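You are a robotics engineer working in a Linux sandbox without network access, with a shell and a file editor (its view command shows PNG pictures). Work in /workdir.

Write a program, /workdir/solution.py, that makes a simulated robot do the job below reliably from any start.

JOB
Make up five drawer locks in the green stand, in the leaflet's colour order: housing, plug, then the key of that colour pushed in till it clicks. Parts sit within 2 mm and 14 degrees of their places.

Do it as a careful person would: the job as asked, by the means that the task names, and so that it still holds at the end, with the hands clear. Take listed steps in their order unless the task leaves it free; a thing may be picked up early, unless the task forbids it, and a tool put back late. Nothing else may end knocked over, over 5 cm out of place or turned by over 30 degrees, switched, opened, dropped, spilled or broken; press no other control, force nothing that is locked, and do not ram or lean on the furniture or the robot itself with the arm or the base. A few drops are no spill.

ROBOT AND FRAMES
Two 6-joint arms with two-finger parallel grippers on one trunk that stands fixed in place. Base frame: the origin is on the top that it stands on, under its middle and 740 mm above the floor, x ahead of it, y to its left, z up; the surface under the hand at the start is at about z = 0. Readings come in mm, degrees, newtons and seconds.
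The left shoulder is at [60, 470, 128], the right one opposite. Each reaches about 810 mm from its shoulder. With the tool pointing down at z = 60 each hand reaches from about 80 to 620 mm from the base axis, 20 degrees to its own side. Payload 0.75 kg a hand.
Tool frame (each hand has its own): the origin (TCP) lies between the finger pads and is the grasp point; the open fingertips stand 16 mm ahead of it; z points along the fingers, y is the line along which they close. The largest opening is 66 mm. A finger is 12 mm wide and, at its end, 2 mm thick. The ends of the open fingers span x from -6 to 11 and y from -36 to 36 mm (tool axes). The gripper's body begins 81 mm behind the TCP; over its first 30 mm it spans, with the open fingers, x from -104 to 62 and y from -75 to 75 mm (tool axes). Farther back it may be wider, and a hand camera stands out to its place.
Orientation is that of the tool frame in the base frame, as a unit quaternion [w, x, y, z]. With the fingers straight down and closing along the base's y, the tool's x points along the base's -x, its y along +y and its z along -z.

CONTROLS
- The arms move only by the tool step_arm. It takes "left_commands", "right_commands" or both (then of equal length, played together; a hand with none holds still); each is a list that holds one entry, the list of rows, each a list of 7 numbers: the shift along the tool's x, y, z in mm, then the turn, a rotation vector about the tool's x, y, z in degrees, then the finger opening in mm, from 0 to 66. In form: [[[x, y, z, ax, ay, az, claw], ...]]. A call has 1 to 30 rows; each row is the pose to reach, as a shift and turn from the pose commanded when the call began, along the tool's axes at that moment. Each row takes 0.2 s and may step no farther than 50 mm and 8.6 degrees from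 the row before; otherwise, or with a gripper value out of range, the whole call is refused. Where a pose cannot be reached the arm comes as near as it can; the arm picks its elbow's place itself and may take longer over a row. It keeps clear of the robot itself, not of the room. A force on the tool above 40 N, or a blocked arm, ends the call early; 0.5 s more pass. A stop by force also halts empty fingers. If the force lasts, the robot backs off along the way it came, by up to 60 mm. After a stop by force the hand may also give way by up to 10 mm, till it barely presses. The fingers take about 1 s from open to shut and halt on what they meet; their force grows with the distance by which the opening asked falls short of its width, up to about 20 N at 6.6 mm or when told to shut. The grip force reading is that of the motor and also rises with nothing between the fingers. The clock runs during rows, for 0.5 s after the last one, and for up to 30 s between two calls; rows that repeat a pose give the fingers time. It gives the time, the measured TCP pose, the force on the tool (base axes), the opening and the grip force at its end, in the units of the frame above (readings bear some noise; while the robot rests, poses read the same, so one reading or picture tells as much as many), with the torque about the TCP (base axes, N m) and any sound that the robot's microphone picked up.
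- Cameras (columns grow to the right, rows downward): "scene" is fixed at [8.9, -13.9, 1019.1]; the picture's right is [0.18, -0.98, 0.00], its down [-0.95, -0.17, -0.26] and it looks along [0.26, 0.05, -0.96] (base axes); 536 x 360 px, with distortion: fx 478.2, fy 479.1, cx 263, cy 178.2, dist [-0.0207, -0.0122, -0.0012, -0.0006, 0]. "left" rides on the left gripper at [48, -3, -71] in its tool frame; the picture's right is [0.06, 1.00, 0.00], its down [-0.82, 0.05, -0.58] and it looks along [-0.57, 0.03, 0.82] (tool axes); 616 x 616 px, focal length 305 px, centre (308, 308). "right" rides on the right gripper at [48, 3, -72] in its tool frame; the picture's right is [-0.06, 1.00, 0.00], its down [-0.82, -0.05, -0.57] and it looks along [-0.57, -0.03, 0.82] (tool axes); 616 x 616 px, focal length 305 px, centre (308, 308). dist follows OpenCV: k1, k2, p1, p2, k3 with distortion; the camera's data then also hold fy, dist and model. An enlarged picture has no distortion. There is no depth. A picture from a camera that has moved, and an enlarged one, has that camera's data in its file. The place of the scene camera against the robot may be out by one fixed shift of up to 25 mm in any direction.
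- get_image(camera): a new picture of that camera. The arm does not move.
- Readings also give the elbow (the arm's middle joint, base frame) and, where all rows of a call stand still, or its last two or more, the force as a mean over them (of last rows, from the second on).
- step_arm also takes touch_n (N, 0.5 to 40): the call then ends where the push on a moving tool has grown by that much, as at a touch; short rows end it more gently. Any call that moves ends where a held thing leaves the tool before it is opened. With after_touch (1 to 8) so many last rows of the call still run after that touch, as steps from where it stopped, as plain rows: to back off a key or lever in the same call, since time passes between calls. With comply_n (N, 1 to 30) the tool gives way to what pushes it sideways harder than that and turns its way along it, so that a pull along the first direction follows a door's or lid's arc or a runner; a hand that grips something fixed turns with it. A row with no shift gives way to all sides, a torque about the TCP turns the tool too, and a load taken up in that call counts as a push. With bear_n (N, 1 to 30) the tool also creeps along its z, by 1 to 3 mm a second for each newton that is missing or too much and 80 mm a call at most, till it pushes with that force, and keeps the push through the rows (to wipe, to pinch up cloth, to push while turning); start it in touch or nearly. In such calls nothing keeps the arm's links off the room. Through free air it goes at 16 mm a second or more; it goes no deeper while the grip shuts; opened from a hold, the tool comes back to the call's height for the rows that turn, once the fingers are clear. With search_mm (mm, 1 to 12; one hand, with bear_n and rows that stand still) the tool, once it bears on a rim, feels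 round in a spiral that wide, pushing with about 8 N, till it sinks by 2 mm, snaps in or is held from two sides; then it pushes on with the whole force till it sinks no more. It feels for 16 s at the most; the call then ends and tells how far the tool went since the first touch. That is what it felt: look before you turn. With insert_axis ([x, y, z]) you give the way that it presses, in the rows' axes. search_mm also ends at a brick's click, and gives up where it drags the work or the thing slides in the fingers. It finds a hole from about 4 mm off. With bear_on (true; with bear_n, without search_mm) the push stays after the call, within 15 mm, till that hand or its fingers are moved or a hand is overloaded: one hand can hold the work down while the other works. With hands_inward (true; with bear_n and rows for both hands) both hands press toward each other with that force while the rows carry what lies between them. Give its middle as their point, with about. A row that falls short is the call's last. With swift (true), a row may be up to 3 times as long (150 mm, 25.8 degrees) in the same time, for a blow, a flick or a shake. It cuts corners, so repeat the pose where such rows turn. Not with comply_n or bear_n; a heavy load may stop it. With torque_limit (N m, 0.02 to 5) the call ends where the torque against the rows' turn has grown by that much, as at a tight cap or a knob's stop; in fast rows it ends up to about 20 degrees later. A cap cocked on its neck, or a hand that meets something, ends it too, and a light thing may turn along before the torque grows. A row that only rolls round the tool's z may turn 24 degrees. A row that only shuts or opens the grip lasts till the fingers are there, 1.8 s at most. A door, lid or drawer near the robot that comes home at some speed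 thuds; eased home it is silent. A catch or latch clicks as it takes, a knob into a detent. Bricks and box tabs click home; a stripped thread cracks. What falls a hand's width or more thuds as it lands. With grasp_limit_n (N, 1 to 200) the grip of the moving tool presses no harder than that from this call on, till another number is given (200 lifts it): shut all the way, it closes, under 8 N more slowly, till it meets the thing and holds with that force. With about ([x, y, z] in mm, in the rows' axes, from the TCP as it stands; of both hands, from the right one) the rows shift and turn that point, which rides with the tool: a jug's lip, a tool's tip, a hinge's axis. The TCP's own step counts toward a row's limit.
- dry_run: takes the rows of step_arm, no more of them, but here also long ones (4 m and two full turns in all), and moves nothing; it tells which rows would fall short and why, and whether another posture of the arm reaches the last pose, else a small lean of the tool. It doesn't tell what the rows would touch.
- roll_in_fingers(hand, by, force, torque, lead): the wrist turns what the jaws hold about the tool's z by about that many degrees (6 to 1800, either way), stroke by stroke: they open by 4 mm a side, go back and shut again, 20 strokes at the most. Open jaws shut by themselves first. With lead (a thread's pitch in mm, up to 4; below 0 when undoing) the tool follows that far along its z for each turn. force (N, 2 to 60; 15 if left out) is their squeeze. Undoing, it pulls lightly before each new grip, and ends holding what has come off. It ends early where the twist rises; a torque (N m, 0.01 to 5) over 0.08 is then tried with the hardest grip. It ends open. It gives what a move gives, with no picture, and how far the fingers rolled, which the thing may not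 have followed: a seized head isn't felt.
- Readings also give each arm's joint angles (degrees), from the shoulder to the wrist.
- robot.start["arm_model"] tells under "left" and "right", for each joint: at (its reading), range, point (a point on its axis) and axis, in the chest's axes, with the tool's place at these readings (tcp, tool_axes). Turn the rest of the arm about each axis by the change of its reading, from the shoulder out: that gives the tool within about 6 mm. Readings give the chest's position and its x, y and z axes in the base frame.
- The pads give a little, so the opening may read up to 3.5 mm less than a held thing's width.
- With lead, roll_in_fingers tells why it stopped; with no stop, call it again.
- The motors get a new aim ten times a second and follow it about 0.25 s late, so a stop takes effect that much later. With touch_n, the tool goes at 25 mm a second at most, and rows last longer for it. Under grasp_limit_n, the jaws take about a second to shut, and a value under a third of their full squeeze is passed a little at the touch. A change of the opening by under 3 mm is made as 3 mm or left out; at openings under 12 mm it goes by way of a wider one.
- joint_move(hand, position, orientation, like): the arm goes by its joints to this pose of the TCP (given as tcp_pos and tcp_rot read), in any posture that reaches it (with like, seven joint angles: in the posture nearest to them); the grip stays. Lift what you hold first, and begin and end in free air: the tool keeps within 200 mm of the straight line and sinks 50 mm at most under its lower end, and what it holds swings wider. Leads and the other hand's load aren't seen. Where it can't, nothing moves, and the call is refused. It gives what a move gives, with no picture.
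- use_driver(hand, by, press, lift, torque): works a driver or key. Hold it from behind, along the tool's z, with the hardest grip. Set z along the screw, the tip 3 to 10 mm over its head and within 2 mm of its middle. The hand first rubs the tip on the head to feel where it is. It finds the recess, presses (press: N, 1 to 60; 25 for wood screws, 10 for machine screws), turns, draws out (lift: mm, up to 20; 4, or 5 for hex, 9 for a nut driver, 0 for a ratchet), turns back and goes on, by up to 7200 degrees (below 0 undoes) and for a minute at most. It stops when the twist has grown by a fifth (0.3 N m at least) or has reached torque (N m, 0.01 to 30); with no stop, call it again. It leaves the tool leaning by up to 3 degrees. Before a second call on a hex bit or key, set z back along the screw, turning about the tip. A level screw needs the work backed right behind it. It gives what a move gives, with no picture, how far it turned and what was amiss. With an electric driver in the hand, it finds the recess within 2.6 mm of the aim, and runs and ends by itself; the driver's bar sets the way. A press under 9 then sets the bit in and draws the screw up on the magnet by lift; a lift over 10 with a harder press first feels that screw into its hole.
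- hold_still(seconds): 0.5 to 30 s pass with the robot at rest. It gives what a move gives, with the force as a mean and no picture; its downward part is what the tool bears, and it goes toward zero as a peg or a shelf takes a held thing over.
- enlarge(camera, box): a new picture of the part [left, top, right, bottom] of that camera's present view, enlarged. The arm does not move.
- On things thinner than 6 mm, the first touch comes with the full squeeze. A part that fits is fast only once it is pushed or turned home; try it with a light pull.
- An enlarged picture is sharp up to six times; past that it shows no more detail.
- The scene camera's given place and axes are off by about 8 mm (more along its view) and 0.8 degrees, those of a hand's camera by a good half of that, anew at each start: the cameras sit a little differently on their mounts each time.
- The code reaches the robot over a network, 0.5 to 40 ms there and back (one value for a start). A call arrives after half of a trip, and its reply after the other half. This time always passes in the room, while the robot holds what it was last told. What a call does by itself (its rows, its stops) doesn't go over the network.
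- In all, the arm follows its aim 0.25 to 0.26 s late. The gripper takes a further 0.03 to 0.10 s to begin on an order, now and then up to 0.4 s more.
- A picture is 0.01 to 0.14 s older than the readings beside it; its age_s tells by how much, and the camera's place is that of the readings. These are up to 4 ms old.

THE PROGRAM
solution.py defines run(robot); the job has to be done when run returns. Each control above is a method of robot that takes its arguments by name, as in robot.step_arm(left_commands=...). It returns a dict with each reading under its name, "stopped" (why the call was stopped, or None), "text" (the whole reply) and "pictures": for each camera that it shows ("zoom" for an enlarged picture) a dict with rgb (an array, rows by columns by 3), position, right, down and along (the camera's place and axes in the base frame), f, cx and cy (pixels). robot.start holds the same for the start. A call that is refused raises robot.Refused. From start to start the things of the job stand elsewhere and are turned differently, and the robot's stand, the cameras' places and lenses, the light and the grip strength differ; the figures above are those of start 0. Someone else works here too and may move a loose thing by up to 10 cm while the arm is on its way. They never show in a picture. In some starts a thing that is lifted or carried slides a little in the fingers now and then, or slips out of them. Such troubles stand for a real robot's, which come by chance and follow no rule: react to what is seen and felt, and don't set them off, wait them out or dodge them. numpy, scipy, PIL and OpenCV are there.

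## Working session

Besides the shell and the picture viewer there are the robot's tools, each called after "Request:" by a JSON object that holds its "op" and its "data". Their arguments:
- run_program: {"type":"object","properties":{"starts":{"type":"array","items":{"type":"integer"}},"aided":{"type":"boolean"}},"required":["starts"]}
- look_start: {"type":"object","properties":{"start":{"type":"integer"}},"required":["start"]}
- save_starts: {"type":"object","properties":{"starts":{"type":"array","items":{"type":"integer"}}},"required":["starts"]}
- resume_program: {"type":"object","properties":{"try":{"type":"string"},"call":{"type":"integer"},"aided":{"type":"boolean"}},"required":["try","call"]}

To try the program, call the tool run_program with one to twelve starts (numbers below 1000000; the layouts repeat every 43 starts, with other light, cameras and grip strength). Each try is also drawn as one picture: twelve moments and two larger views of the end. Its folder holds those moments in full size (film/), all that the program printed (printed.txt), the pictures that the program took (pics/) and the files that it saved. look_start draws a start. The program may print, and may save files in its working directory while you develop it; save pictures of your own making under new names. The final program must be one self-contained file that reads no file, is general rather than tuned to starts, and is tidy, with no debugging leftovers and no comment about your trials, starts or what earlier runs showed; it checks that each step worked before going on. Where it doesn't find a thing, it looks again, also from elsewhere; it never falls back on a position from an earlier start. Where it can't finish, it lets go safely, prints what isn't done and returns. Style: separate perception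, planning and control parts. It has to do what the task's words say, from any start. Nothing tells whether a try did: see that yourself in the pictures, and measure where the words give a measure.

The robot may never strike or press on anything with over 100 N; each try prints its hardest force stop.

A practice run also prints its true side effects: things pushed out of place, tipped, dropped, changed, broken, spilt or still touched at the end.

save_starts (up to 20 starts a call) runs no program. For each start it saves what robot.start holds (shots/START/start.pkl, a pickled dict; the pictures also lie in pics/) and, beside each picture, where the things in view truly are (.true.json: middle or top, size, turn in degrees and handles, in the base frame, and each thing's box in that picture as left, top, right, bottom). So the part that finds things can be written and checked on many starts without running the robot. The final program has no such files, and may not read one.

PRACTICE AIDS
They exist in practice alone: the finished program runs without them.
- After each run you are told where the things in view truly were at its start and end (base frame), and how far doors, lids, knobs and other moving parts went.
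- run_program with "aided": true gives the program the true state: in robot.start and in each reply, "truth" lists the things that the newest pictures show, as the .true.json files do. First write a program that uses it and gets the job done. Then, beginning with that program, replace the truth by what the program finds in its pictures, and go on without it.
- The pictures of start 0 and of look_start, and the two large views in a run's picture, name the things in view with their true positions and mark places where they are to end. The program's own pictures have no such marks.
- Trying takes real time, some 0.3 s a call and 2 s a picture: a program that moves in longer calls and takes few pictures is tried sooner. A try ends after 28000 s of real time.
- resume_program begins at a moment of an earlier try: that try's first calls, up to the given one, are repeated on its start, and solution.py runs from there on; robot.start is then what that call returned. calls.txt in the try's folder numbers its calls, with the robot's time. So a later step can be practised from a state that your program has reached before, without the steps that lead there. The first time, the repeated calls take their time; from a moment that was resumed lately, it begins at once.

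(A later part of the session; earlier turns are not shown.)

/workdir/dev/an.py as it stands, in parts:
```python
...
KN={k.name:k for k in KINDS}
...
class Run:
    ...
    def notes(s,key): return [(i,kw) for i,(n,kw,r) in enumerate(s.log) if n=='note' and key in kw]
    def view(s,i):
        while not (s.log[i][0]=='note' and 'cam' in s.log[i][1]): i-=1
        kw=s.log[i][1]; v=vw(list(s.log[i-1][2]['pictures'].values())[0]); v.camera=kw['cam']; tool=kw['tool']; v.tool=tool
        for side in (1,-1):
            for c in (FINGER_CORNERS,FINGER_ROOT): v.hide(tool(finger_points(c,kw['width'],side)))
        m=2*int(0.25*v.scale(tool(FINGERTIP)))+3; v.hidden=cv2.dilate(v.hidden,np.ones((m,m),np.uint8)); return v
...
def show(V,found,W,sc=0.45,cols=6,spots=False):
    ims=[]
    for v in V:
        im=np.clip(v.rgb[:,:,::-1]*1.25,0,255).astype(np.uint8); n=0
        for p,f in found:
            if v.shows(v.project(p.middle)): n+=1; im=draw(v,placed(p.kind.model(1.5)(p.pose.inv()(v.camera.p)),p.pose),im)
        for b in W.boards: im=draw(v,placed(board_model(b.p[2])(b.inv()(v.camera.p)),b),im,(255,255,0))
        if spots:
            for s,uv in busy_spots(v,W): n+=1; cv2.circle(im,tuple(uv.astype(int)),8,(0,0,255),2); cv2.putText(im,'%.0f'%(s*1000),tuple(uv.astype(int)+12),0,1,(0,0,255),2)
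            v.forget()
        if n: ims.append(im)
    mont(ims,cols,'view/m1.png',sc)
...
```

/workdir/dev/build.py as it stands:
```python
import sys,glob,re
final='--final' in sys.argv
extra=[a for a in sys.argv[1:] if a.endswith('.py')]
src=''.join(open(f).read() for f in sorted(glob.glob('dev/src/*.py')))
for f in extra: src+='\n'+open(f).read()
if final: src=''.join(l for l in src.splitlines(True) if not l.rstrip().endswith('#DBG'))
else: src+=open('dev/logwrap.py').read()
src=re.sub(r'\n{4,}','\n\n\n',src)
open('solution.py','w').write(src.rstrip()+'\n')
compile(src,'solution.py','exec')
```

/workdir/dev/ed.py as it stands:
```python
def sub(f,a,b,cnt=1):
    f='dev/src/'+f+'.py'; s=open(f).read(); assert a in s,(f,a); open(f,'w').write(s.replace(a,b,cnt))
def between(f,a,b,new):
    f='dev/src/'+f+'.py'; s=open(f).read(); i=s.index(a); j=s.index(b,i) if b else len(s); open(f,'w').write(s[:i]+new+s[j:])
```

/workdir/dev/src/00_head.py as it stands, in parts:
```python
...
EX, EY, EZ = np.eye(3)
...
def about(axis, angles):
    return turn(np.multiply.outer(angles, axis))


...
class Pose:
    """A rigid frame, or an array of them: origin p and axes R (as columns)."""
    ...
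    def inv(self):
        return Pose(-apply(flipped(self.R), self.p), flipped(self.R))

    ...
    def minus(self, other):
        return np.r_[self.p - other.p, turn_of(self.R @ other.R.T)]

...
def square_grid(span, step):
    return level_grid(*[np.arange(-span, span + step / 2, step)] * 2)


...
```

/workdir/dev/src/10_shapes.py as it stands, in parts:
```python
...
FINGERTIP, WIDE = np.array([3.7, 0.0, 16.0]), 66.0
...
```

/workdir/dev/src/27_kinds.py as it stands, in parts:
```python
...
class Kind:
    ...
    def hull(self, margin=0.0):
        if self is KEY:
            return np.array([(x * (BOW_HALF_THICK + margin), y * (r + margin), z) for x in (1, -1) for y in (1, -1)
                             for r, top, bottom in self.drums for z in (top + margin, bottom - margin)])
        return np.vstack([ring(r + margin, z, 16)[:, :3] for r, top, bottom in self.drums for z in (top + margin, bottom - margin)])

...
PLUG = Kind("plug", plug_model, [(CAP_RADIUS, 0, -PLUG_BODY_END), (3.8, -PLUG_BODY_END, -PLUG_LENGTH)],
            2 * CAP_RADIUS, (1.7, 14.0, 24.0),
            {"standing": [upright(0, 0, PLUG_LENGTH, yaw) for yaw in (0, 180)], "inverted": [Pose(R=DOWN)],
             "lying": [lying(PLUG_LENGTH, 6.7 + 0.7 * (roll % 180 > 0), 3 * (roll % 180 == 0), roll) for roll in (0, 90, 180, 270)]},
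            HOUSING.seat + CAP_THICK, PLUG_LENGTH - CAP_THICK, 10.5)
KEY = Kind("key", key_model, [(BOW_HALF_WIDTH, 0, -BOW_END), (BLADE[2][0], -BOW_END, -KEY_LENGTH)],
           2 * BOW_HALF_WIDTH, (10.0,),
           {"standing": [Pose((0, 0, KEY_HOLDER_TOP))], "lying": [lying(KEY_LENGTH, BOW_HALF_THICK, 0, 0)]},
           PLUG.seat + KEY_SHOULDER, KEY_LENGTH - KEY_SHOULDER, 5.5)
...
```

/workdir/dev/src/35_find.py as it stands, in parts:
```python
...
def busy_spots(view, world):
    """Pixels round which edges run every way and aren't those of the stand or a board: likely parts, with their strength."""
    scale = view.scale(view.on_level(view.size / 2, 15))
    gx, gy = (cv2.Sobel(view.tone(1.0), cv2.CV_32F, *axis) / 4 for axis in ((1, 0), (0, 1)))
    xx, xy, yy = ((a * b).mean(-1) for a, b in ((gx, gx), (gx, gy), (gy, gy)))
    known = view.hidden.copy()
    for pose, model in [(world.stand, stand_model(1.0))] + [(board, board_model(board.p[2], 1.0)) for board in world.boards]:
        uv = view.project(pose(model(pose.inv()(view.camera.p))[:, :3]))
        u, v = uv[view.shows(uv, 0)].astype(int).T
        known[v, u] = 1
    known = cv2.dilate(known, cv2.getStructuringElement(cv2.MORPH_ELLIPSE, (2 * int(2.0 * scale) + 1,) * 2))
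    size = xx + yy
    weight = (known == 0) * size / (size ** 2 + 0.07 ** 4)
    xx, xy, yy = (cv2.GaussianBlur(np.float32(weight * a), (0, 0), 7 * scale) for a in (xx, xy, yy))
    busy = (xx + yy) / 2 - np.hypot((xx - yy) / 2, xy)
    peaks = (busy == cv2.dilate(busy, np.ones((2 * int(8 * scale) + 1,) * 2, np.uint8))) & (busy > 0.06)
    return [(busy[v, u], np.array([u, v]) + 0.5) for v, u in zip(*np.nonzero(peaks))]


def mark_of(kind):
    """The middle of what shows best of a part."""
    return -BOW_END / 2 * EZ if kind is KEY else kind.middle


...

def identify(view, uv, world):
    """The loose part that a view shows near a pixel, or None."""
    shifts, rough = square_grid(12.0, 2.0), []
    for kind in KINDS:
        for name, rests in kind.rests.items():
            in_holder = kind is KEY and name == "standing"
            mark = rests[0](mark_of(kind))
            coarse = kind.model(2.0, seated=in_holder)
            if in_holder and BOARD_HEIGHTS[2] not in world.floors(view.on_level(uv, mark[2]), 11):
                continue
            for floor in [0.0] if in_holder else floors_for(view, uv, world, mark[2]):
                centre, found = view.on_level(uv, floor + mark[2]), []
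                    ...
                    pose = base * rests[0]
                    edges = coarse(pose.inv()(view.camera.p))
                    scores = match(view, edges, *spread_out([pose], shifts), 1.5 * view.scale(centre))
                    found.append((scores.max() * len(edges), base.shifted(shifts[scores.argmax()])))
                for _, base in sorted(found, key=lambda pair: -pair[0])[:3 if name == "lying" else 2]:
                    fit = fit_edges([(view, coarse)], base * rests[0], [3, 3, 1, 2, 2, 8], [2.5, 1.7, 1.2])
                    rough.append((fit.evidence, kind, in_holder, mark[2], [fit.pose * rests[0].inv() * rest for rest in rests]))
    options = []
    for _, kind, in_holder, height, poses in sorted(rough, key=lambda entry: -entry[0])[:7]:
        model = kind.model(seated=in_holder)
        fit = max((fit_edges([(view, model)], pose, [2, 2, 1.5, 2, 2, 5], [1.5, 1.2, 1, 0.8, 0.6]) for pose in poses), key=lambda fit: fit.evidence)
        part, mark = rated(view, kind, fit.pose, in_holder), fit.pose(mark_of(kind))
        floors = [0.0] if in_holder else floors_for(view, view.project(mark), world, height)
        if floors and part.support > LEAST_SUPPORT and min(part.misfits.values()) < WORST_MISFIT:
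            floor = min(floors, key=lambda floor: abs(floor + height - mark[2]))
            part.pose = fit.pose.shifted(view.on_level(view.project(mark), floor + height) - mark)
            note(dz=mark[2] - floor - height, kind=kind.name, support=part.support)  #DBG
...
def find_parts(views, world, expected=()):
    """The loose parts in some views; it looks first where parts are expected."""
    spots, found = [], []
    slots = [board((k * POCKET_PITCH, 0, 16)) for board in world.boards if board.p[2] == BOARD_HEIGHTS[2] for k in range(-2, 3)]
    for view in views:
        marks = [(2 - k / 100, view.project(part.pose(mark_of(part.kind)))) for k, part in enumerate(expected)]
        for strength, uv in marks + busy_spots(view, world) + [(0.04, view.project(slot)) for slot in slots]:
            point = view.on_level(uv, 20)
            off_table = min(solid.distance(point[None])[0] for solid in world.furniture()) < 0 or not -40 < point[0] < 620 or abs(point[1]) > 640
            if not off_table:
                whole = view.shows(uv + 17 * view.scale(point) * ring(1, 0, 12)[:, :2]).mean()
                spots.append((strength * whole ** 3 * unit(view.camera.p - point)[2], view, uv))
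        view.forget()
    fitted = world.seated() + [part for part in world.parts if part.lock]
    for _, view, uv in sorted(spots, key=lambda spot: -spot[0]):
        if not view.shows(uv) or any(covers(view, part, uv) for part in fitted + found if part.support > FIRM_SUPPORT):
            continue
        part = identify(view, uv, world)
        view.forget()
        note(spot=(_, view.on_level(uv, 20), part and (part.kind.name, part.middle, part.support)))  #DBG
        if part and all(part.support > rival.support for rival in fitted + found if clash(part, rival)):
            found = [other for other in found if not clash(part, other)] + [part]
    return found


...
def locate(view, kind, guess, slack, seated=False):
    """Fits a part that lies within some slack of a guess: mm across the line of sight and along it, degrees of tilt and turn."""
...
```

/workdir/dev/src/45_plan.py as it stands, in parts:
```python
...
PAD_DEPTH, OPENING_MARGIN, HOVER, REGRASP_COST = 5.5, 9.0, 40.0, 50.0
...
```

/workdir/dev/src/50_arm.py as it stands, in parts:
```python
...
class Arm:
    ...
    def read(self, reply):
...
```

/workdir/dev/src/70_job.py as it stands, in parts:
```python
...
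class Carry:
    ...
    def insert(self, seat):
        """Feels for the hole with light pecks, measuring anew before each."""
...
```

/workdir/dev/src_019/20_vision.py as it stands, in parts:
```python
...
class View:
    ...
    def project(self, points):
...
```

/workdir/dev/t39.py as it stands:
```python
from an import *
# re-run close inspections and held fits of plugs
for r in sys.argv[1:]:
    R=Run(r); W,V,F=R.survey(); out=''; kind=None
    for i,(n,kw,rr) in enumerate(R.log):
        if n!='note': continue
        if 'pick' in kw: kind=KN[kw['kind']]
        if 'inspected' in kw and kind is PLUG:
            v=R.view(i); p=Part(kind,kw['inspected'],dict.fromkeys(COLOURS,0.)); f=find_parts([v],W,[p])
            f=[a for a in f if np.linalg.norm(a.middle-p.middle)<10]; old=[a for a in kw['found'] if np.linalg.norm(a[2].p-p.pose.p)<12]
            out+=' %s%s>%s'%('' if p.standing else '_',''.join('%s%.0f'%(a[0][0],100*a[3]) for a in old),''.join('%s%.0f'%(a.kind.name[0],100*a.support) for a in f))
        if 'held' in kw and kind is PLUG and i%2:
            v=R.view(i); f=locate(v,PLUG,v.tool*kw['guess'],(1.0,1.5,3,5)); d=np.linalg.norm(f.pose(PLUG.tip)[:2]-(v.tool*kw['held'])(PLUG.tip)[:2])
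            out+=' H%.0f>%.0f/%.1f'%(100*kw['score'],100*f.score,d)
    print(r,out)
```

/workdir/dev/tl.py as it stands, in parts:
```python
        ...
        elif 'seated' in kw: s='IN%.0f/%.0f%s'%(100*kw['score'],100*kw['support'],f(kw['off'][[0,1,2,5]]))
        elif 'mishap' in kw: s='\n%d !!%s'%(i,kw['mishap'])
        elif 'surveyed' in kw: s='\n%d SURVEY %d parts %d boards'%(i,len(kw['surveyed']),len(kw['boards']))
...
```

View /workdir/view/m1.png

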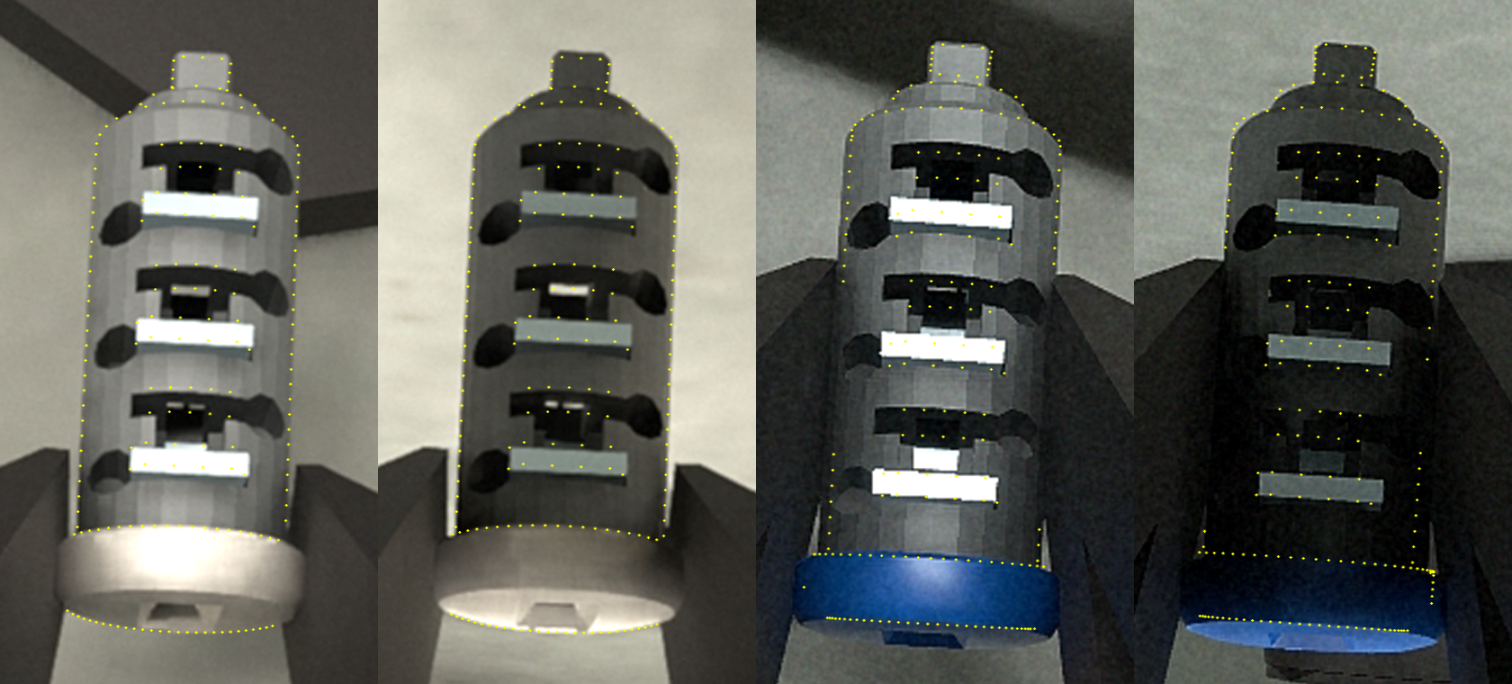

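```bash
cd /workdir; export OMP_NUM_THREADS=1 OPENBLAS_NUM_THREADS=1; cat > /tmp/t.py <<'E'
import sys; sys.path.insert(0,'dev')
from an import *
R=Run('019_start8')
for i in (754,759):
    kw=R.log[i][1]; v=R.view(i); held=kw['guess']; tool=v.tool
    pads = Pose(FINGERTIP - PAD_DEPTH * EZ)
    f=locate(v,PLUG,tool*held,(1,1.5,3,5)); print(i,round(f.score,2),f.count,(tool.inv()*f.pose).minus(held))
    for lean in (-15,0,15):
        f=locate(v,PLUG,tool * pads * Pose(R=about(EY, lean)) * pads.inv() * held,(2,2.5,6,8)); print(lean,round(f.score,2),f.count,(tool.inv()*f.pose).minus(held))
    t=time.time(); f=locate(v,PLUG,tool*held,(3,5,8,8)); print('wide',round(f.score,2),f.count,(tool.inv()*f.pose).minus(held),time.time()-t)
    for k in range(3):
        f=locate(v,PLUG,f.pose,(1.5,3,5,5)); print('again',round(f.score,2),f.count,(tool.inv()*f.pose).minus(held))
E
python3 /tmp/t.py
```

```text
754 0.54 135 [-0.57  0.07 -0.74  0.72  0.29 -0.45]
-15 0.53 134 [-0.58  0.08 -0.73  0.92  0.29 -0.31]
0 0.54 135 [-0.6   0.1  -0.69  0.95  0.68 -0.32]
15 0.52 138 [-2.91  0.07  3.88  0.46  4.97 -0.84]
wide 0.5 140 [-1.38 -0.19  1.16  1.3   1.76  0.38] 0.1820211410522461
again 0.54 135 [-0.57  0.07 -0.75  0.73  0.31 -0.43]
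again 0.55 135 [-0.57  0.07 -0.76  0.72  0.25 -0.43]
again 0.54 134 [-0.58  0.06 -0.72  0.72  0.02 -0.4 ]
759 0.45 155 [ 0.04  0.34 -0.15 -0.42 -0.45 -1.32]
-15 0.61 136 [ 2.55 -0.06 -5.21  0.01 -5.63 -0.37]
0 0.62 136 [ 2.57 -0.06 -5.27  0.13 -5.31 -0.26]
15 0.46 155 [-0.03  0.4   0.04 -0.58 -0.   -1.57]
wide 0.63 136 [ 2.59 -0.06 -5.31  0.01 -5.22 -0.36] 0.13494443893432617
again 0.63 136 [ 2.62 -0.06 -5.39 -0.01 -5.02 -0.37]
again 0.64 136 [ 2.62 -0.05 -5.39  0.   -5.01 -0.37]
again 0.63 136 [ 2.59 -0.06 -5.32  0.01 -5.22 -0.36]
```

```bash
cd /workdir; export OMP_NUM_THREADS=1 OPENBLAS_NUM_THREADS=1; python3 - <<'E'
import sys; sys.path.insert(0,'dev')
from ed import *
sub('35_find','''def identify(view, uv, world):
    """The loose part that a view shows near a pixel, or None."""
    shifts, rough = square_grid(12.0, 2.0), []
''','''def identify(view, uv, world, known=None):
    """The loose part that a view shows near a pixel, or None; known is a part that was seen there before."""
    shifts, rough = square_grid(12.0, 2.0), []
    if known is not None:
        kind, in_holder = known.kind, known.kind is KEY and known.standing
        pose = locate(view, kind, known.pose, (3.0, 1.5, 2, 6), in_holder).pose
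        rough.append((np.inf, kind, in_holder, known.pose(mark_of(kind))[2] - (not in_holder) * known.pose(kind.hull())[:, 2].min(), [pose]))
''')
sub('35_find','key=lambda entry: -entry[0])[:7]:','key=lambda entry: -entry[0])[:8]:')
sub('35_find','''        marks = [(2 - k / 100, view.project(part.pose(mark_of(part.kind)))) for k, part in enumerate(expected)]
        for strength, uv in marks + busy_spots(view, world) + [(0.04, view.project(slot)) for slot in slots]:
''','''        marks = [(2 - k / 100, view.project(part.pose(mark_of(part.kind))), part) for k, part in enumerate(expected)]
        for strength, uv, known in marks + busy_spots(view, world) + [(0.04, view.project(slot), None) for slot in slots]:
''')
sub('35_find','[2], view, uv))','[2], view, uv, known))')
sub('35_find','for _, view, uv in sorted(spots','for _, view, uv, known in sorted(spots')
sub('35_find','part = identify(view, uv, world)','part = identify(view, uv, world, known)')
sub('35_find','np.array([u, v]) + 0.5) for v, u','np.array([u, v]) + 0.5, None) for v, u')
s=open('dev/an.py').read().replace('for s,uv in busy_spots','for s,uv,_ in busy_spots'); open('dev/an.py','w').write(s)
E
python3 dev/t39.py 021_start4 019_start8 | sed 's/ H[0-9>/.]*//g'; python3 dev/build.py
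```

```text
021_start4  p81>p84 p73>p73 _>p54 _p45>p51 p71>p71 p73>p74 p75>p74
019_start8  p71>p70 _p69>p69 p62>p61 p61>p61 p67>p65 p62>p62 p62>p63 p70>p70 p68>p69
```

Request:
{"op": "run_program", "data": {"starts": [30,31,17,6], "aided": true}}

```text
start 30: the program ran to its end; ended at 844 s after 492 calls; force stops 0; side effects: none; picture: runs/022_start30/film.png
truly, at the start (base frame, mm): drawer lock housing middle [314.0, 91.0, 12.0], turned 133.0 degrees; green-capped plug middle [426.0, 256.0, 17.0], turned -171.0 degrees; drawer lock housing middle [204.0, 250.0, 12.0], turned 22.0 degrees; blue-capped plug middle [226.0, 109.0, 7.0], turned -100.0 degrees; drawer lock housing middle [158.0, 260.0, 12.0], turned -70.0 degrees; white-capped plug middle [191.0, 111.0, 17.0], turned -128.0 degrees; drawer lock housing middle [231.0, 145.0, 12.0], turned -165.0 degrees; red-capped plug middle [162.0, 384.0, 17.0], turned -44.0 degrees; drawer lock housing middle [327.0, -66.0, 12.0], turned -152.0 degrees; yellow-capped plug middle [160.0, 160.0, 17.0], turned 77.0 degrees; green key middle [156.0, -192.0, 31.0], turned -79.0 degrees; blue key middle [177.0, -298.0, 31.0], turned -79.0 degrees; white key middle [163.0, -227.0, 31.0], turned -79.0 degrees; red key middle [149.0, -157.0, 31.0], turned -79.0 degrees; yellow key middle [170.0, -263.0, 31.0], turned -79.0 degrees; leaflet middle [494.0, -52.0, 133.0], turned -94.0 degrees
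truly, at the end (base frame, mm): drawer lock housing middle [265.0, -80.0, 35.0], turned 88.0 degrees; green-capped plug middle [265.0, 70.0, 34.0], turned -91.0 degrees; drawer lock housing middle [265.0, 20.0, 35.0], turned -90.0 degrees; blue-capped plug middle [226.0, 109.0, 7.0], turned -100.0 degrees; drawer lock housing middle [265.0, 70.0, 35.0], turned -88.0 degrees; white-capped plug middle [191.0, 111.0, 17.0], turned -128.0 degrees; drawer lock housing middle [265.0, -30.0, 35.0], turned -91.0 degrees; red-capped plug middle [162.0, 384.0, 17.0], turned -44.0 degrees; drawer lock housing middle [265.0, -130.0, 35.0], turned 89.0 degrees; yellow-capped plug middle [160.0, 160.0, 17.0], turned 77.0 degrees; green key middle [156.0, -192.0, 31.0], turned -79.0 degrees; blue key middle [177.0, -298.0, 31.0], turned -79.0 degrees; white key middle [163.0, -227.0, 31.0], turned -79.0 degrees; red key middle [149.0, -157.0, 31.0], turned -79.0 degrees; yellow key middle [170.0, -263.0, 31.0], turned -79.0 degrees; shell board middle [231.0, 287.0, 6.0], turned -83.0 degrees
a plug is no longer where it was seen
a plug is no longer where it was seen
a plug is no longer where it was seen
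a plug is no longer where it was seen
a plug is no longer where it was seen
a plug is no longer where it was seen
a plug is no longer where it was seen
a plug is no longer where it was seen
the left arm fell short
no grasp fits a plug
the left arm fell short
Not done: the key of the green lock, the plug of the blue lock, the key of the blue lock, the plug of the white lock, the key of the white lock, the plug of the red lock, the key of the red lock, the plug of the yellow lock, the key of the yellow lock

start 31: the program ran to its end; ended at 1232 s after 863 calls; force stops 0; side effects: none; picture: runs/022_start31/film.png
truly, at the start (base frame, mm): drawer lock housing middle [157.0, 182.0, 12.0], turned 104.0 degrees; green-capped plug middle [150.0, 371.0, 7.0], turned -174.0 degrees; drawer lock housing middle [248.0, 184.0, 12.0], turned -89.0 degrees; blue-capped plug middle [297.0, 205.0, 17.0], turned -64.0 degrees; drawer lock housing middle [124.0, 320.0, 12.0], turned 77.0 degrees; white-capped plug middle [201.0, 418.0, 7.0], turned -1.0 degrees; drawer lock housing middle [261.0, 437.0, 12.0], turned 6.0 degrees; red-capped plug middle [318.0, 95.0, 17.0], turned -94.0 degrees; drawer lock housing middle [368.0, 255.0, 12.0], turned -95.0 degrees; yellow-capped plug middle [103.0, 251.0, 17.0], turned -68.0 degrees; green key middle [141.0, -230.0, 31.0], turned -78.0 degrees; blue key middle [164.0, -336.0, 31.0], turned -78.0 degrees; white key middle [148.0, -266.0, 31.0], turned -78.0 degrees; red key middle [133.0, -195.0, 31.0], turned -78.0 degrees; yellow key middle [156.0, -301.0, 31.0], turned -78.0 degrees; sealed carton middle [570.0, -446.0, 98.0], turned -91.0 degrees
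truly, at the end (base frame, mm): drawer lock housing middle [215.0, -80.0, 35.0], turned -88.0 degrees; drawer lock housing middle [215.0, -30.0, 35.0], turned -90.0 degrees; blue-capped plug middle [216.0, 70.0, 34.0], turned -90.0 degrees; drawer lock housing middle [215.0, 70.0, 35.0], turned 91.0 degrees; white-capped plug middle [215.0, 21.0, 34.0], turned -88.0 degrees; drawer lock housing middle [215.0, 120.0, 35.0], turned 90.0 degrees; red-capped plug middle [216.0, -30.0, 34.0], turned 91.0 degrees; drawer lock housing middle [215.0, 20.0, 35.0], turned 90.0 degrees; yellow-capped plug middle [216.0, -80.0, 34.0], turned -87.0 degrees; green key middle [216.0, 120.0, 50.0], turned -92.0 degrees; blue key middle [216.0, 70.0, 50.0], turned 90.0 degrees; white key middle [215.0, 21.0, 50.0], turned -88.0 degrees; red key middle [216.0, -30.0, 50.0], turned -89.0 degrees; yellow key middle [216.0, -80.0, 50.0], turned -88.0 degrees; plug holder middle [281.0, 309.0, 12.0], turned -85.0 degrees; shell board middle [187.0, 309.0, 6.0], turned -91.0 degrees
the left hand holds nothing
the way down to a plug is blocked
the way down to a plug is blocked
the way down to a plug is blocked
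All five locks are made up.

start 17: the program ran to its end; ended at 1670 s after 1080 calls; force stops 0; side effects: none; picture: runs/022_start17/film.png
truly, at the start (base frame, mm): drawer lock housing middle [343.0, 320.0, 12.0], turned 107.0 degrees; green-capped plug middle [230.0, 330.0, 17.0], turned 73.0 degrees; drawer lock housing middle [113.0, 83.0, 12.0], turned 146.0 degrees; blue-capped plug middle [186.0, 211.0, 29.0], turned 45.0 degrees; drawer lock housing middle [217.0, 96.0, 10.0], turned 0.0 degrees; white-capped plug middle [229.0, 139.0, 29.0], turned 157.0 degrees; drawer lock housing middle [304.0, 58.0, 12.0], turned -121.0 degrees; red-capped plug middle [89.0, 6.0, 17.0], turned 121.0 degrees; drawer lock housing middle [182.0, -10.0, 12.0], turned -99.0 degrees; yellow-capped plug middle [111.0, 332.0, 7.0], turned -163.0 degrees; green key middle [118.0, -226.0, 31.0], turned -123.0 degrees; blue key middle [59.0, -316.0, 31.0], turned -123.0 degrees; white key middle [99.0, -256.0, 31.0], turned -123.0 degrees; red key middle [138.0, -195.0, 31.0], turned -123.0 degrees; yellow key middle [79.0, -286.0, 31.0], turned -123.0 degrees; leaflet middle [501.0, -142.0, 133.0], turned -90.0 degrees
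truly, at the end (base frame, mm): drawer lock housing middle [215.0, 20.0, 35.0], turned 90.0 degrees; green-capped plug middle [216.0, 20.0, 34.0], turned 88.0 degrees; drawer lock housing middle [215.0, -30.0, 35.0], turned 90.0 degrees; blue-capped plug middle [215.0, -30.0, 34.0], turned 90.0 degrees; drawer lock housing middle [215.0, -180.0, 35.0], turned 90.0 degrees; white-capped plug middle [215.0, -80.0, 34.0], turned -89.0 degrees; drawer lock housing middle [215.0, -80.0, 35.0], turned -90.0 degrees; drawer lock housing middle [215.0, -130.0, 35.0], turned -90.0 degrees; green key middle [216.0, 20.0, 50.0], turned -92.0 degrees; blue key middle [216.0, -30.0, 50.0], turned 90.0 degrees; white key middle [215.0, -80.0, 50.0], turned -89.0 degrees; red key middle [214.0, -130.0, 51.0], turned -92.0 degrees; yellow key middle [214.0, -180.0, 50.0], turned -89.0 degrees; sealed carton middle [570.0, -546.0, 98.0], turned -91.0 degrees; plug holder middle [285.0, 210.0, 12.0], turned -90.0 degrees; key holder middle [99.0, -254.0, 16.0], turned -124.0 degrees
a housing is no longer where it was seen
the key isn't in the blue lock
a key is no longer where it was seen
a key is no longer where it was seen
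a key is no longer where it was seen
a key is no longer where it was seen
a key is no longer where it was seen
a key is no longer where it was seen
All five locks are made up.

start 6: the program ran to its end; ended at 1044 s after 781 calls; force stops 0; side effects: none; picture: runs/022_start6/film.png
truly, at the start (base frame, mm): drawer lock housing middle [141.0, 222.0, 12.0], turned 135.0 degrees; green-capped plug middle [250.0, 423.0, 17.0], turned -89.0 degrees; drawer lock housing middle [282.0, 472.0, 12.0], turned -39.0 degrees; blue-capped plug middle [206.0, 163.0, 23.0], turned -42.0 degrees; drawer lock housing middle [248.0, 343.0, 10.0], turned -91.0 degrees; white-capped plug middle [132.0, 352.0, 7.0], turned -126.0 degrees; drawer lock housing middle [303.0, 0.0, 12.0], turned 73.0 degrees; red-capped plug middle [206.0, 443.0, 17.0], turned -173.0 degrees; drawer lock housing middle [312.0, -61.0, 12.0], turned 60.0 degrees; yellow-capped plug middle [278.0, 183.0, 17.0], turned -19.0 degrees; green key middle [262.0, -236.0, 31.0], turned -92.0 degrees; blue key middle [259.0, -344.0, 31.0], turned -92.0 degrees; white key middle [261.0, -272.0, 31.0], turned -92.0 degrees; red key middle [263.0, -200.0, 31.0], turned -92.0 degrees; yellow key middle [260.0, -308.0, 31.0], turned -92.0 degrees; leaflet middle [477.0, -81.0, 133.0], turned -86.0 degrees
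truly, at the end (base frame, mm): drawer lock housing middle [215.0, 20.0, 35.0], turned -90.0 degrees; drawer lock housing middle [215.0, 120.0, 35.0], turned -90.0 degrees; blue-capped plug middle [215.0, 70.0, 34.0], turned 91.0 degrees; drawer lock housing middle [215.0, 70.0, 35.0], turned -90.0 degrees; white-capped plug middle [216.0, 20.0, 34.0], turned -89.0 degrees; drawer lock housing middle [215.0, -30.0, 35.0], turned 90.0 degrees; red-capped plug middle [215.0, -30.0, 34.0], turned 88.0 degrees; drawer lock housing middle [215.0, -80.0, 35.0], turned 90.0 degrees; yellow-capped plug middle [215.0, -81.0, 34.0], turned 93.0 degrees; green key middle [215.0, 120.0, 50.0], turned -91.0 degrees; blue key middle [215.0, 70.0, 50.0], turned -89.0 degrees; white key middle [216.0, 20.0, 50.0], turned -89.0 degrees; red key middle [216.0, -31.0, 50.0], turned -92.0 degrees; yellow key middle [215.0, -81.0, 50.0], turned -87.0 degrees; plug holder middle [285.0, 310.0, 12.0], turned -90.0 degrees; shell board middle [198.0, 324.0, 6.0], turned -93.0 degrees
All five locks are made up.
```

```bash
cd /workdir; export OMP_NUM_THREADS=1 OPENBLAS_NUM_THREADS=1; sed -i "s/elif 'mishap' in kw/elif 'barred' in kw: s='BARRED'\n        elif 'mishap' in kw/" dev/tl.py; python3 dev/tl.py 022_start30 700 | cut -c1-200
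```

```text
peck6.7(-3.2 2.6) drv4.5 S74 IN78/79(-0.1 -0.0 0.1 -1.1) 
720 c275 t386 PICK plug l c39 (426.9 253.6 33.0) lean1 saw[pg69/2] 
732 c278 t395 PICK plug l c28 (428.5 254.1 33.0) lean1 2nd64(0.2 -0.1 -0.5) g(0.1 0.3 -0.6) H64 SEAT c39 H56 S57 H52 S57 peck11.9(-0.0 0.5) drv5.0 S55 IN69/75(-0.1 0.7 -2.1 -0.1) 
801 c312 t435 PICK plug l c181 (212.3 111.1 7.5) lean42 S64 saw[pw67/31] 
816 !!a plug is no longer where it was seen 
862 SURVEY 9 parts 3 boards 
863 c329 t454 PICK plug l c173 (211.2 110.9 6.8) lean43 S66 saw[pw68/32] 
878 !!a plug is no longer where it was seen 
925 SURVEY 9 parts 3 boards 
926 c346 t487 PICK plug l c176 (211.0 111.2 6.9) lean43 S65 saw[pw66/31] 
941 !!a plug is no longer where it was seen 
992 SURVEY 9 parts 3 boards 
993 c363 t522 PICK plug l c183 (210.9 111.2 6.8) lean43 S64 saw[pw67/31] 
1008 !!a plug is no longer where it was seen 
1057 SURVEY 8 parts 3 boards 
1058 c380 t560 PICK plug l c156 (210.9 111.1 6.8) lean43 S65 saw[p-70/31] 
1076 !!a plug is no longer where it was seen 
1126 SURVEY 8 parts 3 boards 
1127 c397 t597 PICK plug l c156 (211.3 111.1 6.8) lean43 S67 saw[p-66/31] 
1145 !!a plug is no longer where it was seen 
1191 SURVEY 8 parts 3 boards 
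1192 c414 t633 PICK plug l c156 (211.0 111.2 6.7) lean43 S63 saw[p-67/31] 
1210 !!a plug is no longer where it was seen 
1261 SURVEY 8 parts 3 boards 
1262 c431 t668 PICK plug l c156 (211.0 111.0 6.8) lean43 S66 saw[p-69/31] 
1278 !!a plug is no longer where it was seen 
1329 SURVEY 8 parts 3 boards 
1330 c448 t703 PICK plug l c62 (165.0 378.9 33.1) lean11 S72 saw[pr73/3 pw33/37] 
1343 c450 t722 PICK plug l c175 (136.7 402.2 33.0) lean28 
1348 !!the left arm fell short 
1430 SURVEY 9 parts 3 boards 
1431 c466 t736 PICK plug l cinf (-5.1 465.2 0.0) lean89 
1432 !!no grasp fits a plug 
1500 SURVEY 9 parts 3 boards 
1501 c478 t773 PICK plug l cinf (58.7 380.3 7.7) lean3 
1503 !!the left arm fell short 
1619 SURVEY 9 parts 3 boards 
```

```bash
cd /workdir; export OMP_NUM_THREADS=1 OPENBLAS_NUM_THREADS=1; python3 dev/pv.py 022_start30 815 1342 ; python3 - <<'E'
import sys; sys.path.insert(0,'dev')
from an import *
R=Run('022_start30')
for i,kw in R.notes('surveyed'):
    if i in (862,1057,1329,1430,1500): print(i,[(n[0],c and c[0],p(KN[n].middle).round().astype(int).tolist(),round(s,2)) for n,c,p,s,_ in kw['surveyed'] if n!='key'])
for i in list(range(803,816))+list(range(1331,1349)):
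    n,kw,r=R.log[i]
    if n=='note' and ('spot' in kw or 'found' in kw): print(i,kw.get('spot') or [(a[0],a[2].p,a[3]) for a in kw['found']])
E
```

```text
862 [('p', 'w', [192, 111, 17], np.float64(0.65)), ('p', 'y', [162, 160, 17], np.float64(0.62)), ('p', 'b', [227, 108, 7], np.float64(0.46)), ('p', 'r', [164, 382, 16], np.float64(0.64))]
1057 [('p', 'y', [162, 160, 17], np.float64(0.65)), ('p', 'b', [227, 108, 7], np.float64(0.52)), ('p', 'w', [164, 379, 17], np.float64(0.35))]
1329 [('p', 'y', [162, 160, 17], np.float64(0.68)), ('p', 'w', [164, 379, 17], np.float64(0.38)), ('p', 'b', [228, 108, 7], np.float64(0.48))]
1430 [('p', 'r', [163, 381, 16], np.float64(0.57)), ('p', 'y', [160, 157, 17], np.float64(0.52)), ('p', 'w', [-5, 465, 16], np.float64(0.32)), ('p', 'b', [228, 108, 7], np.float64(0.48))]
1500 [('p', 'w', [43, 377, 7], np.float64(0.32)), ('p', 'r', [163, 381, 16], np.float64(0.57)), ('p', 'y', [160, 157, 17], np.float64(0.52)), ('p', 'b', [228, 108, 7], np.float64(0.48))]
811 (np.float64(1.376769623499632), array([189.14, 110.28,  20.  ]), ('plug', array([194.4 , 110.04,  16.54]), np.float64(0.6706190119515221)))
812 [('plug', array([194.49, 110.01,  33.04]), np.float64(0.6706190119515221))]
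1339 (np.float64(1.9482209994693171), array([163.79, 379.34,  20.  ]), ('plug', array([163.78, 382.22,  16.5 ]), np.float64(0.7255863522949955)))
1341 (np.float64(0.03624364833612646), array([136.41, 407.67,  20.  ]), ('plug', array([136.99, 402.65,  16.5 ]), np.float64(0.33292311017874077)))
1342 [('plug', array([164.06, 382.28,  33.  ]), np.float64(0.7255863522949955)), ('plug', array([136.74, 402.18,  32.99]), np.float64(0.33292311017874077))]
```

View /workdir/view/m1.png

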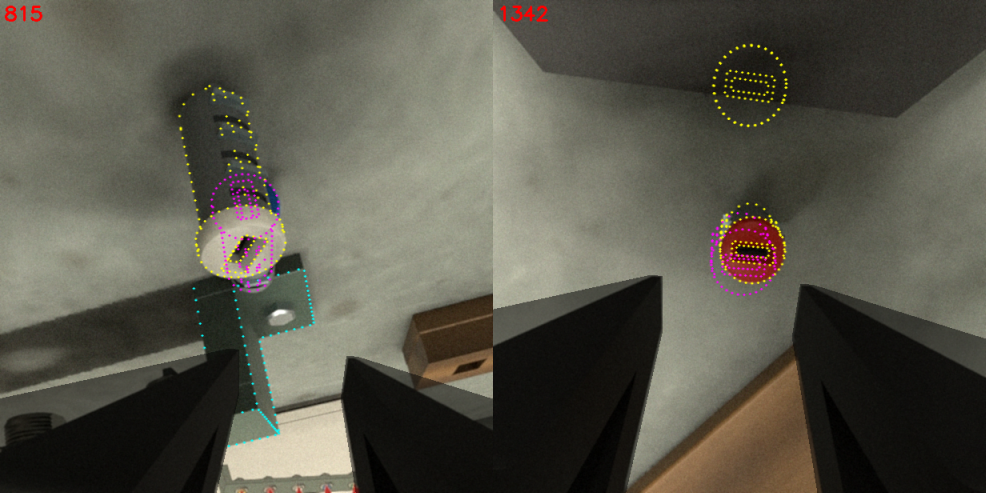

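```bash
cd /workdir; export OMP_NUM_THREADS=1 OPENBLAS_NUM_THREADS=1; python3 dev/tl.py 022_start31 | cut -c1-230 | grep -n -B2 -A3 '!!' | cut -d- -f2- | head -32; python3 dev/tl.py 022_start17 | cut -c1-260 | grep -B2 -A2 '!!' | head -40
```

```text
664 c269 t383 PICK plug l c503 (148.5 355.8 7.7) lean19 S70 saw[pg55/2] 
676 c271 t394 PICK plug l c505 (148.9 356.8 9.6) lean18 2nd45(-0.2 0.1 -0.6) g(-0.5 1.3 15.2) 
15:715 !!the left hand holds nothing 
765 SURVEY 10 parts 3 boards 
766 c305 t430 PICK plug l c528 (148.8 356.4 7.5) lean19 S71 saw[pg49/2] 
778 c307 t451 PICK plug l c523 (149.2 357.1 9.5) lean17 2nd47(-0.4 -0.1 -0.4) 
19:805 !!the way down to a plug is blocked 
857 SURVEY 10 parts 3 boards 
858 c334 t479 PICK plug l c543 (149.3 356.5 7.3) lean20 S76 saw[pg46/3] 
869 c336 t502 PICK plug l c542 (149.9 357.3 9.7) lean17 2nd50(0.0 -0.1 -0.5) 
23:894 !!the way down to a plug is blocked 
945 SURVEY 10 parts 3 boards 
946 c362 t529 PICK plug l c556 (149.5 356.7 9.5) lean19 S78 saw[pg47/1] 
957 c364 t552 PICK plug l c559 (149.8 357.4 10.1) lean16 2nd51(-0.1 -0.2 -0.6) 
27:982 !!the way down to a plug is blocked 
1033 SURVEY 10 parts 3 boards 
1034 c390 t581 PICK plug l c571 (149.4 356.5 9.7) lean19 S76 saw[pg48/1] 
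1045 c392 t604 PICK plug l c572 (149.8 357.1 8.7) lean17 2nd49(-0.1 -0.0 0.6) g(0.5 -0.6 0.1) H50 REST(388.2 314.3 7.6) c202 H48 down(1.2 -1.6 -1.4) 
404 c146 t226 PICK housing l c172 (210.4 107.7 12.0) lean32 S64 S78 saw[hy40/1 pw76/46 h-33/48] 
431 c149 t245 PICK housing l c168 (211.1 107.3 11.5) lean33 2nd34(-0.0 -0.2 -0.9) 
444 !!a housing is no longer where it was seen 
530 SURVEY 14 parts 3 boards 
531 c169 t271 PICK housing r c42 (106.8 83.1 24.7) lean2 saw[hb81/3] 
--
1683 c691 t1003 PICK key r c11 (52.7 -317.6 59.0) lean20 S84 saw[kb84/1 ky76/37] 
1702 c693 t1008 PICK key r c1 (53.3 -317.6 59.0) lean20 2nd73(0.7 0.1 1.2) g(-0.3 0.4 0.6) H75 SEAT c5 H71 S55 H74(-0.7 -3.4 1.4 -0.7 -7.8 -0.3) S55 peck6.8(0.2 -0.4) drv-12.5 S53 IN54/21(0.1 -0.7 27.1 5.7) 
1786 !!the key isn't in the blue lock S49 IN27/9(-1.6 -5.1 3.5 3.4) S58 IN28/12(1.5 2.5 3.8 -6.3) 
1839 SURVEY 4 parts 3 boards 
1840 c754 t1086 PICK key l c199 (196.4 -7.4 45.8) lean8 S50 saw[] 
1850 !!a key is no longer where it was seen S49 IN29/11(-1.9 -2.0 -1.0 3.0) S59 IN27/9(-1.2 -0.8 -0.6 5.1) 
1911 SURVEY 4 parts 3 boards 
1912 c777 t1136 PICK key l c194 (197.1 -7.8 44.8) lean13 S51 saw[] 
1922 !!a key is no longer where it was seen S49 IN27/13(0.5 -2.9 -1.3 -6.3) S58 IN27/9(-1.6 0.4 5.3 1.7) 
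1978 SURVEY 4 parts 3 boards 
1979 c800 t1190 PICK key l c196 (196.5 -6.9 46.0) lean7 S48 saw[] 
1989 !!a key is no longer where it was seen S49 IN31/13(-1.9 -3.0 -0.6 3.8) S59 IN30/7(-0.5 0.7 7.9 -0.4) 
2052 SURVEY 4 parts 3 boards 
2053 c823 t1244 PICK key l c191 (197.3 -7.8 45.0) lean12 S52 saw[] 
2063 !!a key is no longer where it was seen S49 IN33/16(-1.8 -1.6 -2.8 1.6) S58 IN28/12(1.8 1.0 7.5 -1.9) 
2124 SURVEY 4 parts 3 boards 
2125 c846 t1301 PICK key l c194 (196.5 -6.7 46.0) lean7 S50 saw[] 
2135 !!a key is no longer where it was seen S49 IN32/17(-3.1 -2.8 1.4 10.8) S57 IN35/12(1.9 3.9 3.2 -4.7) 
2194 SURVEY 4 parts 3 boards 
2195 c869 t1361 PICK key l c193 (197.2 -7.7 44.8) lean13 S51 saw[] 
2205 !!a key is no longer where it was seen S49 IN34/16(-1.9 -3.8 2.6 4.8) S59 IN28/8(0.0 -0.2 0.6 0.6) 
2263 SURVEY 4 parts 3 boards 
2264 c892 t1413 PICK key l c192 (197.2 -7.9 44.9) lean13 S52 saw[kb58/3] 
```

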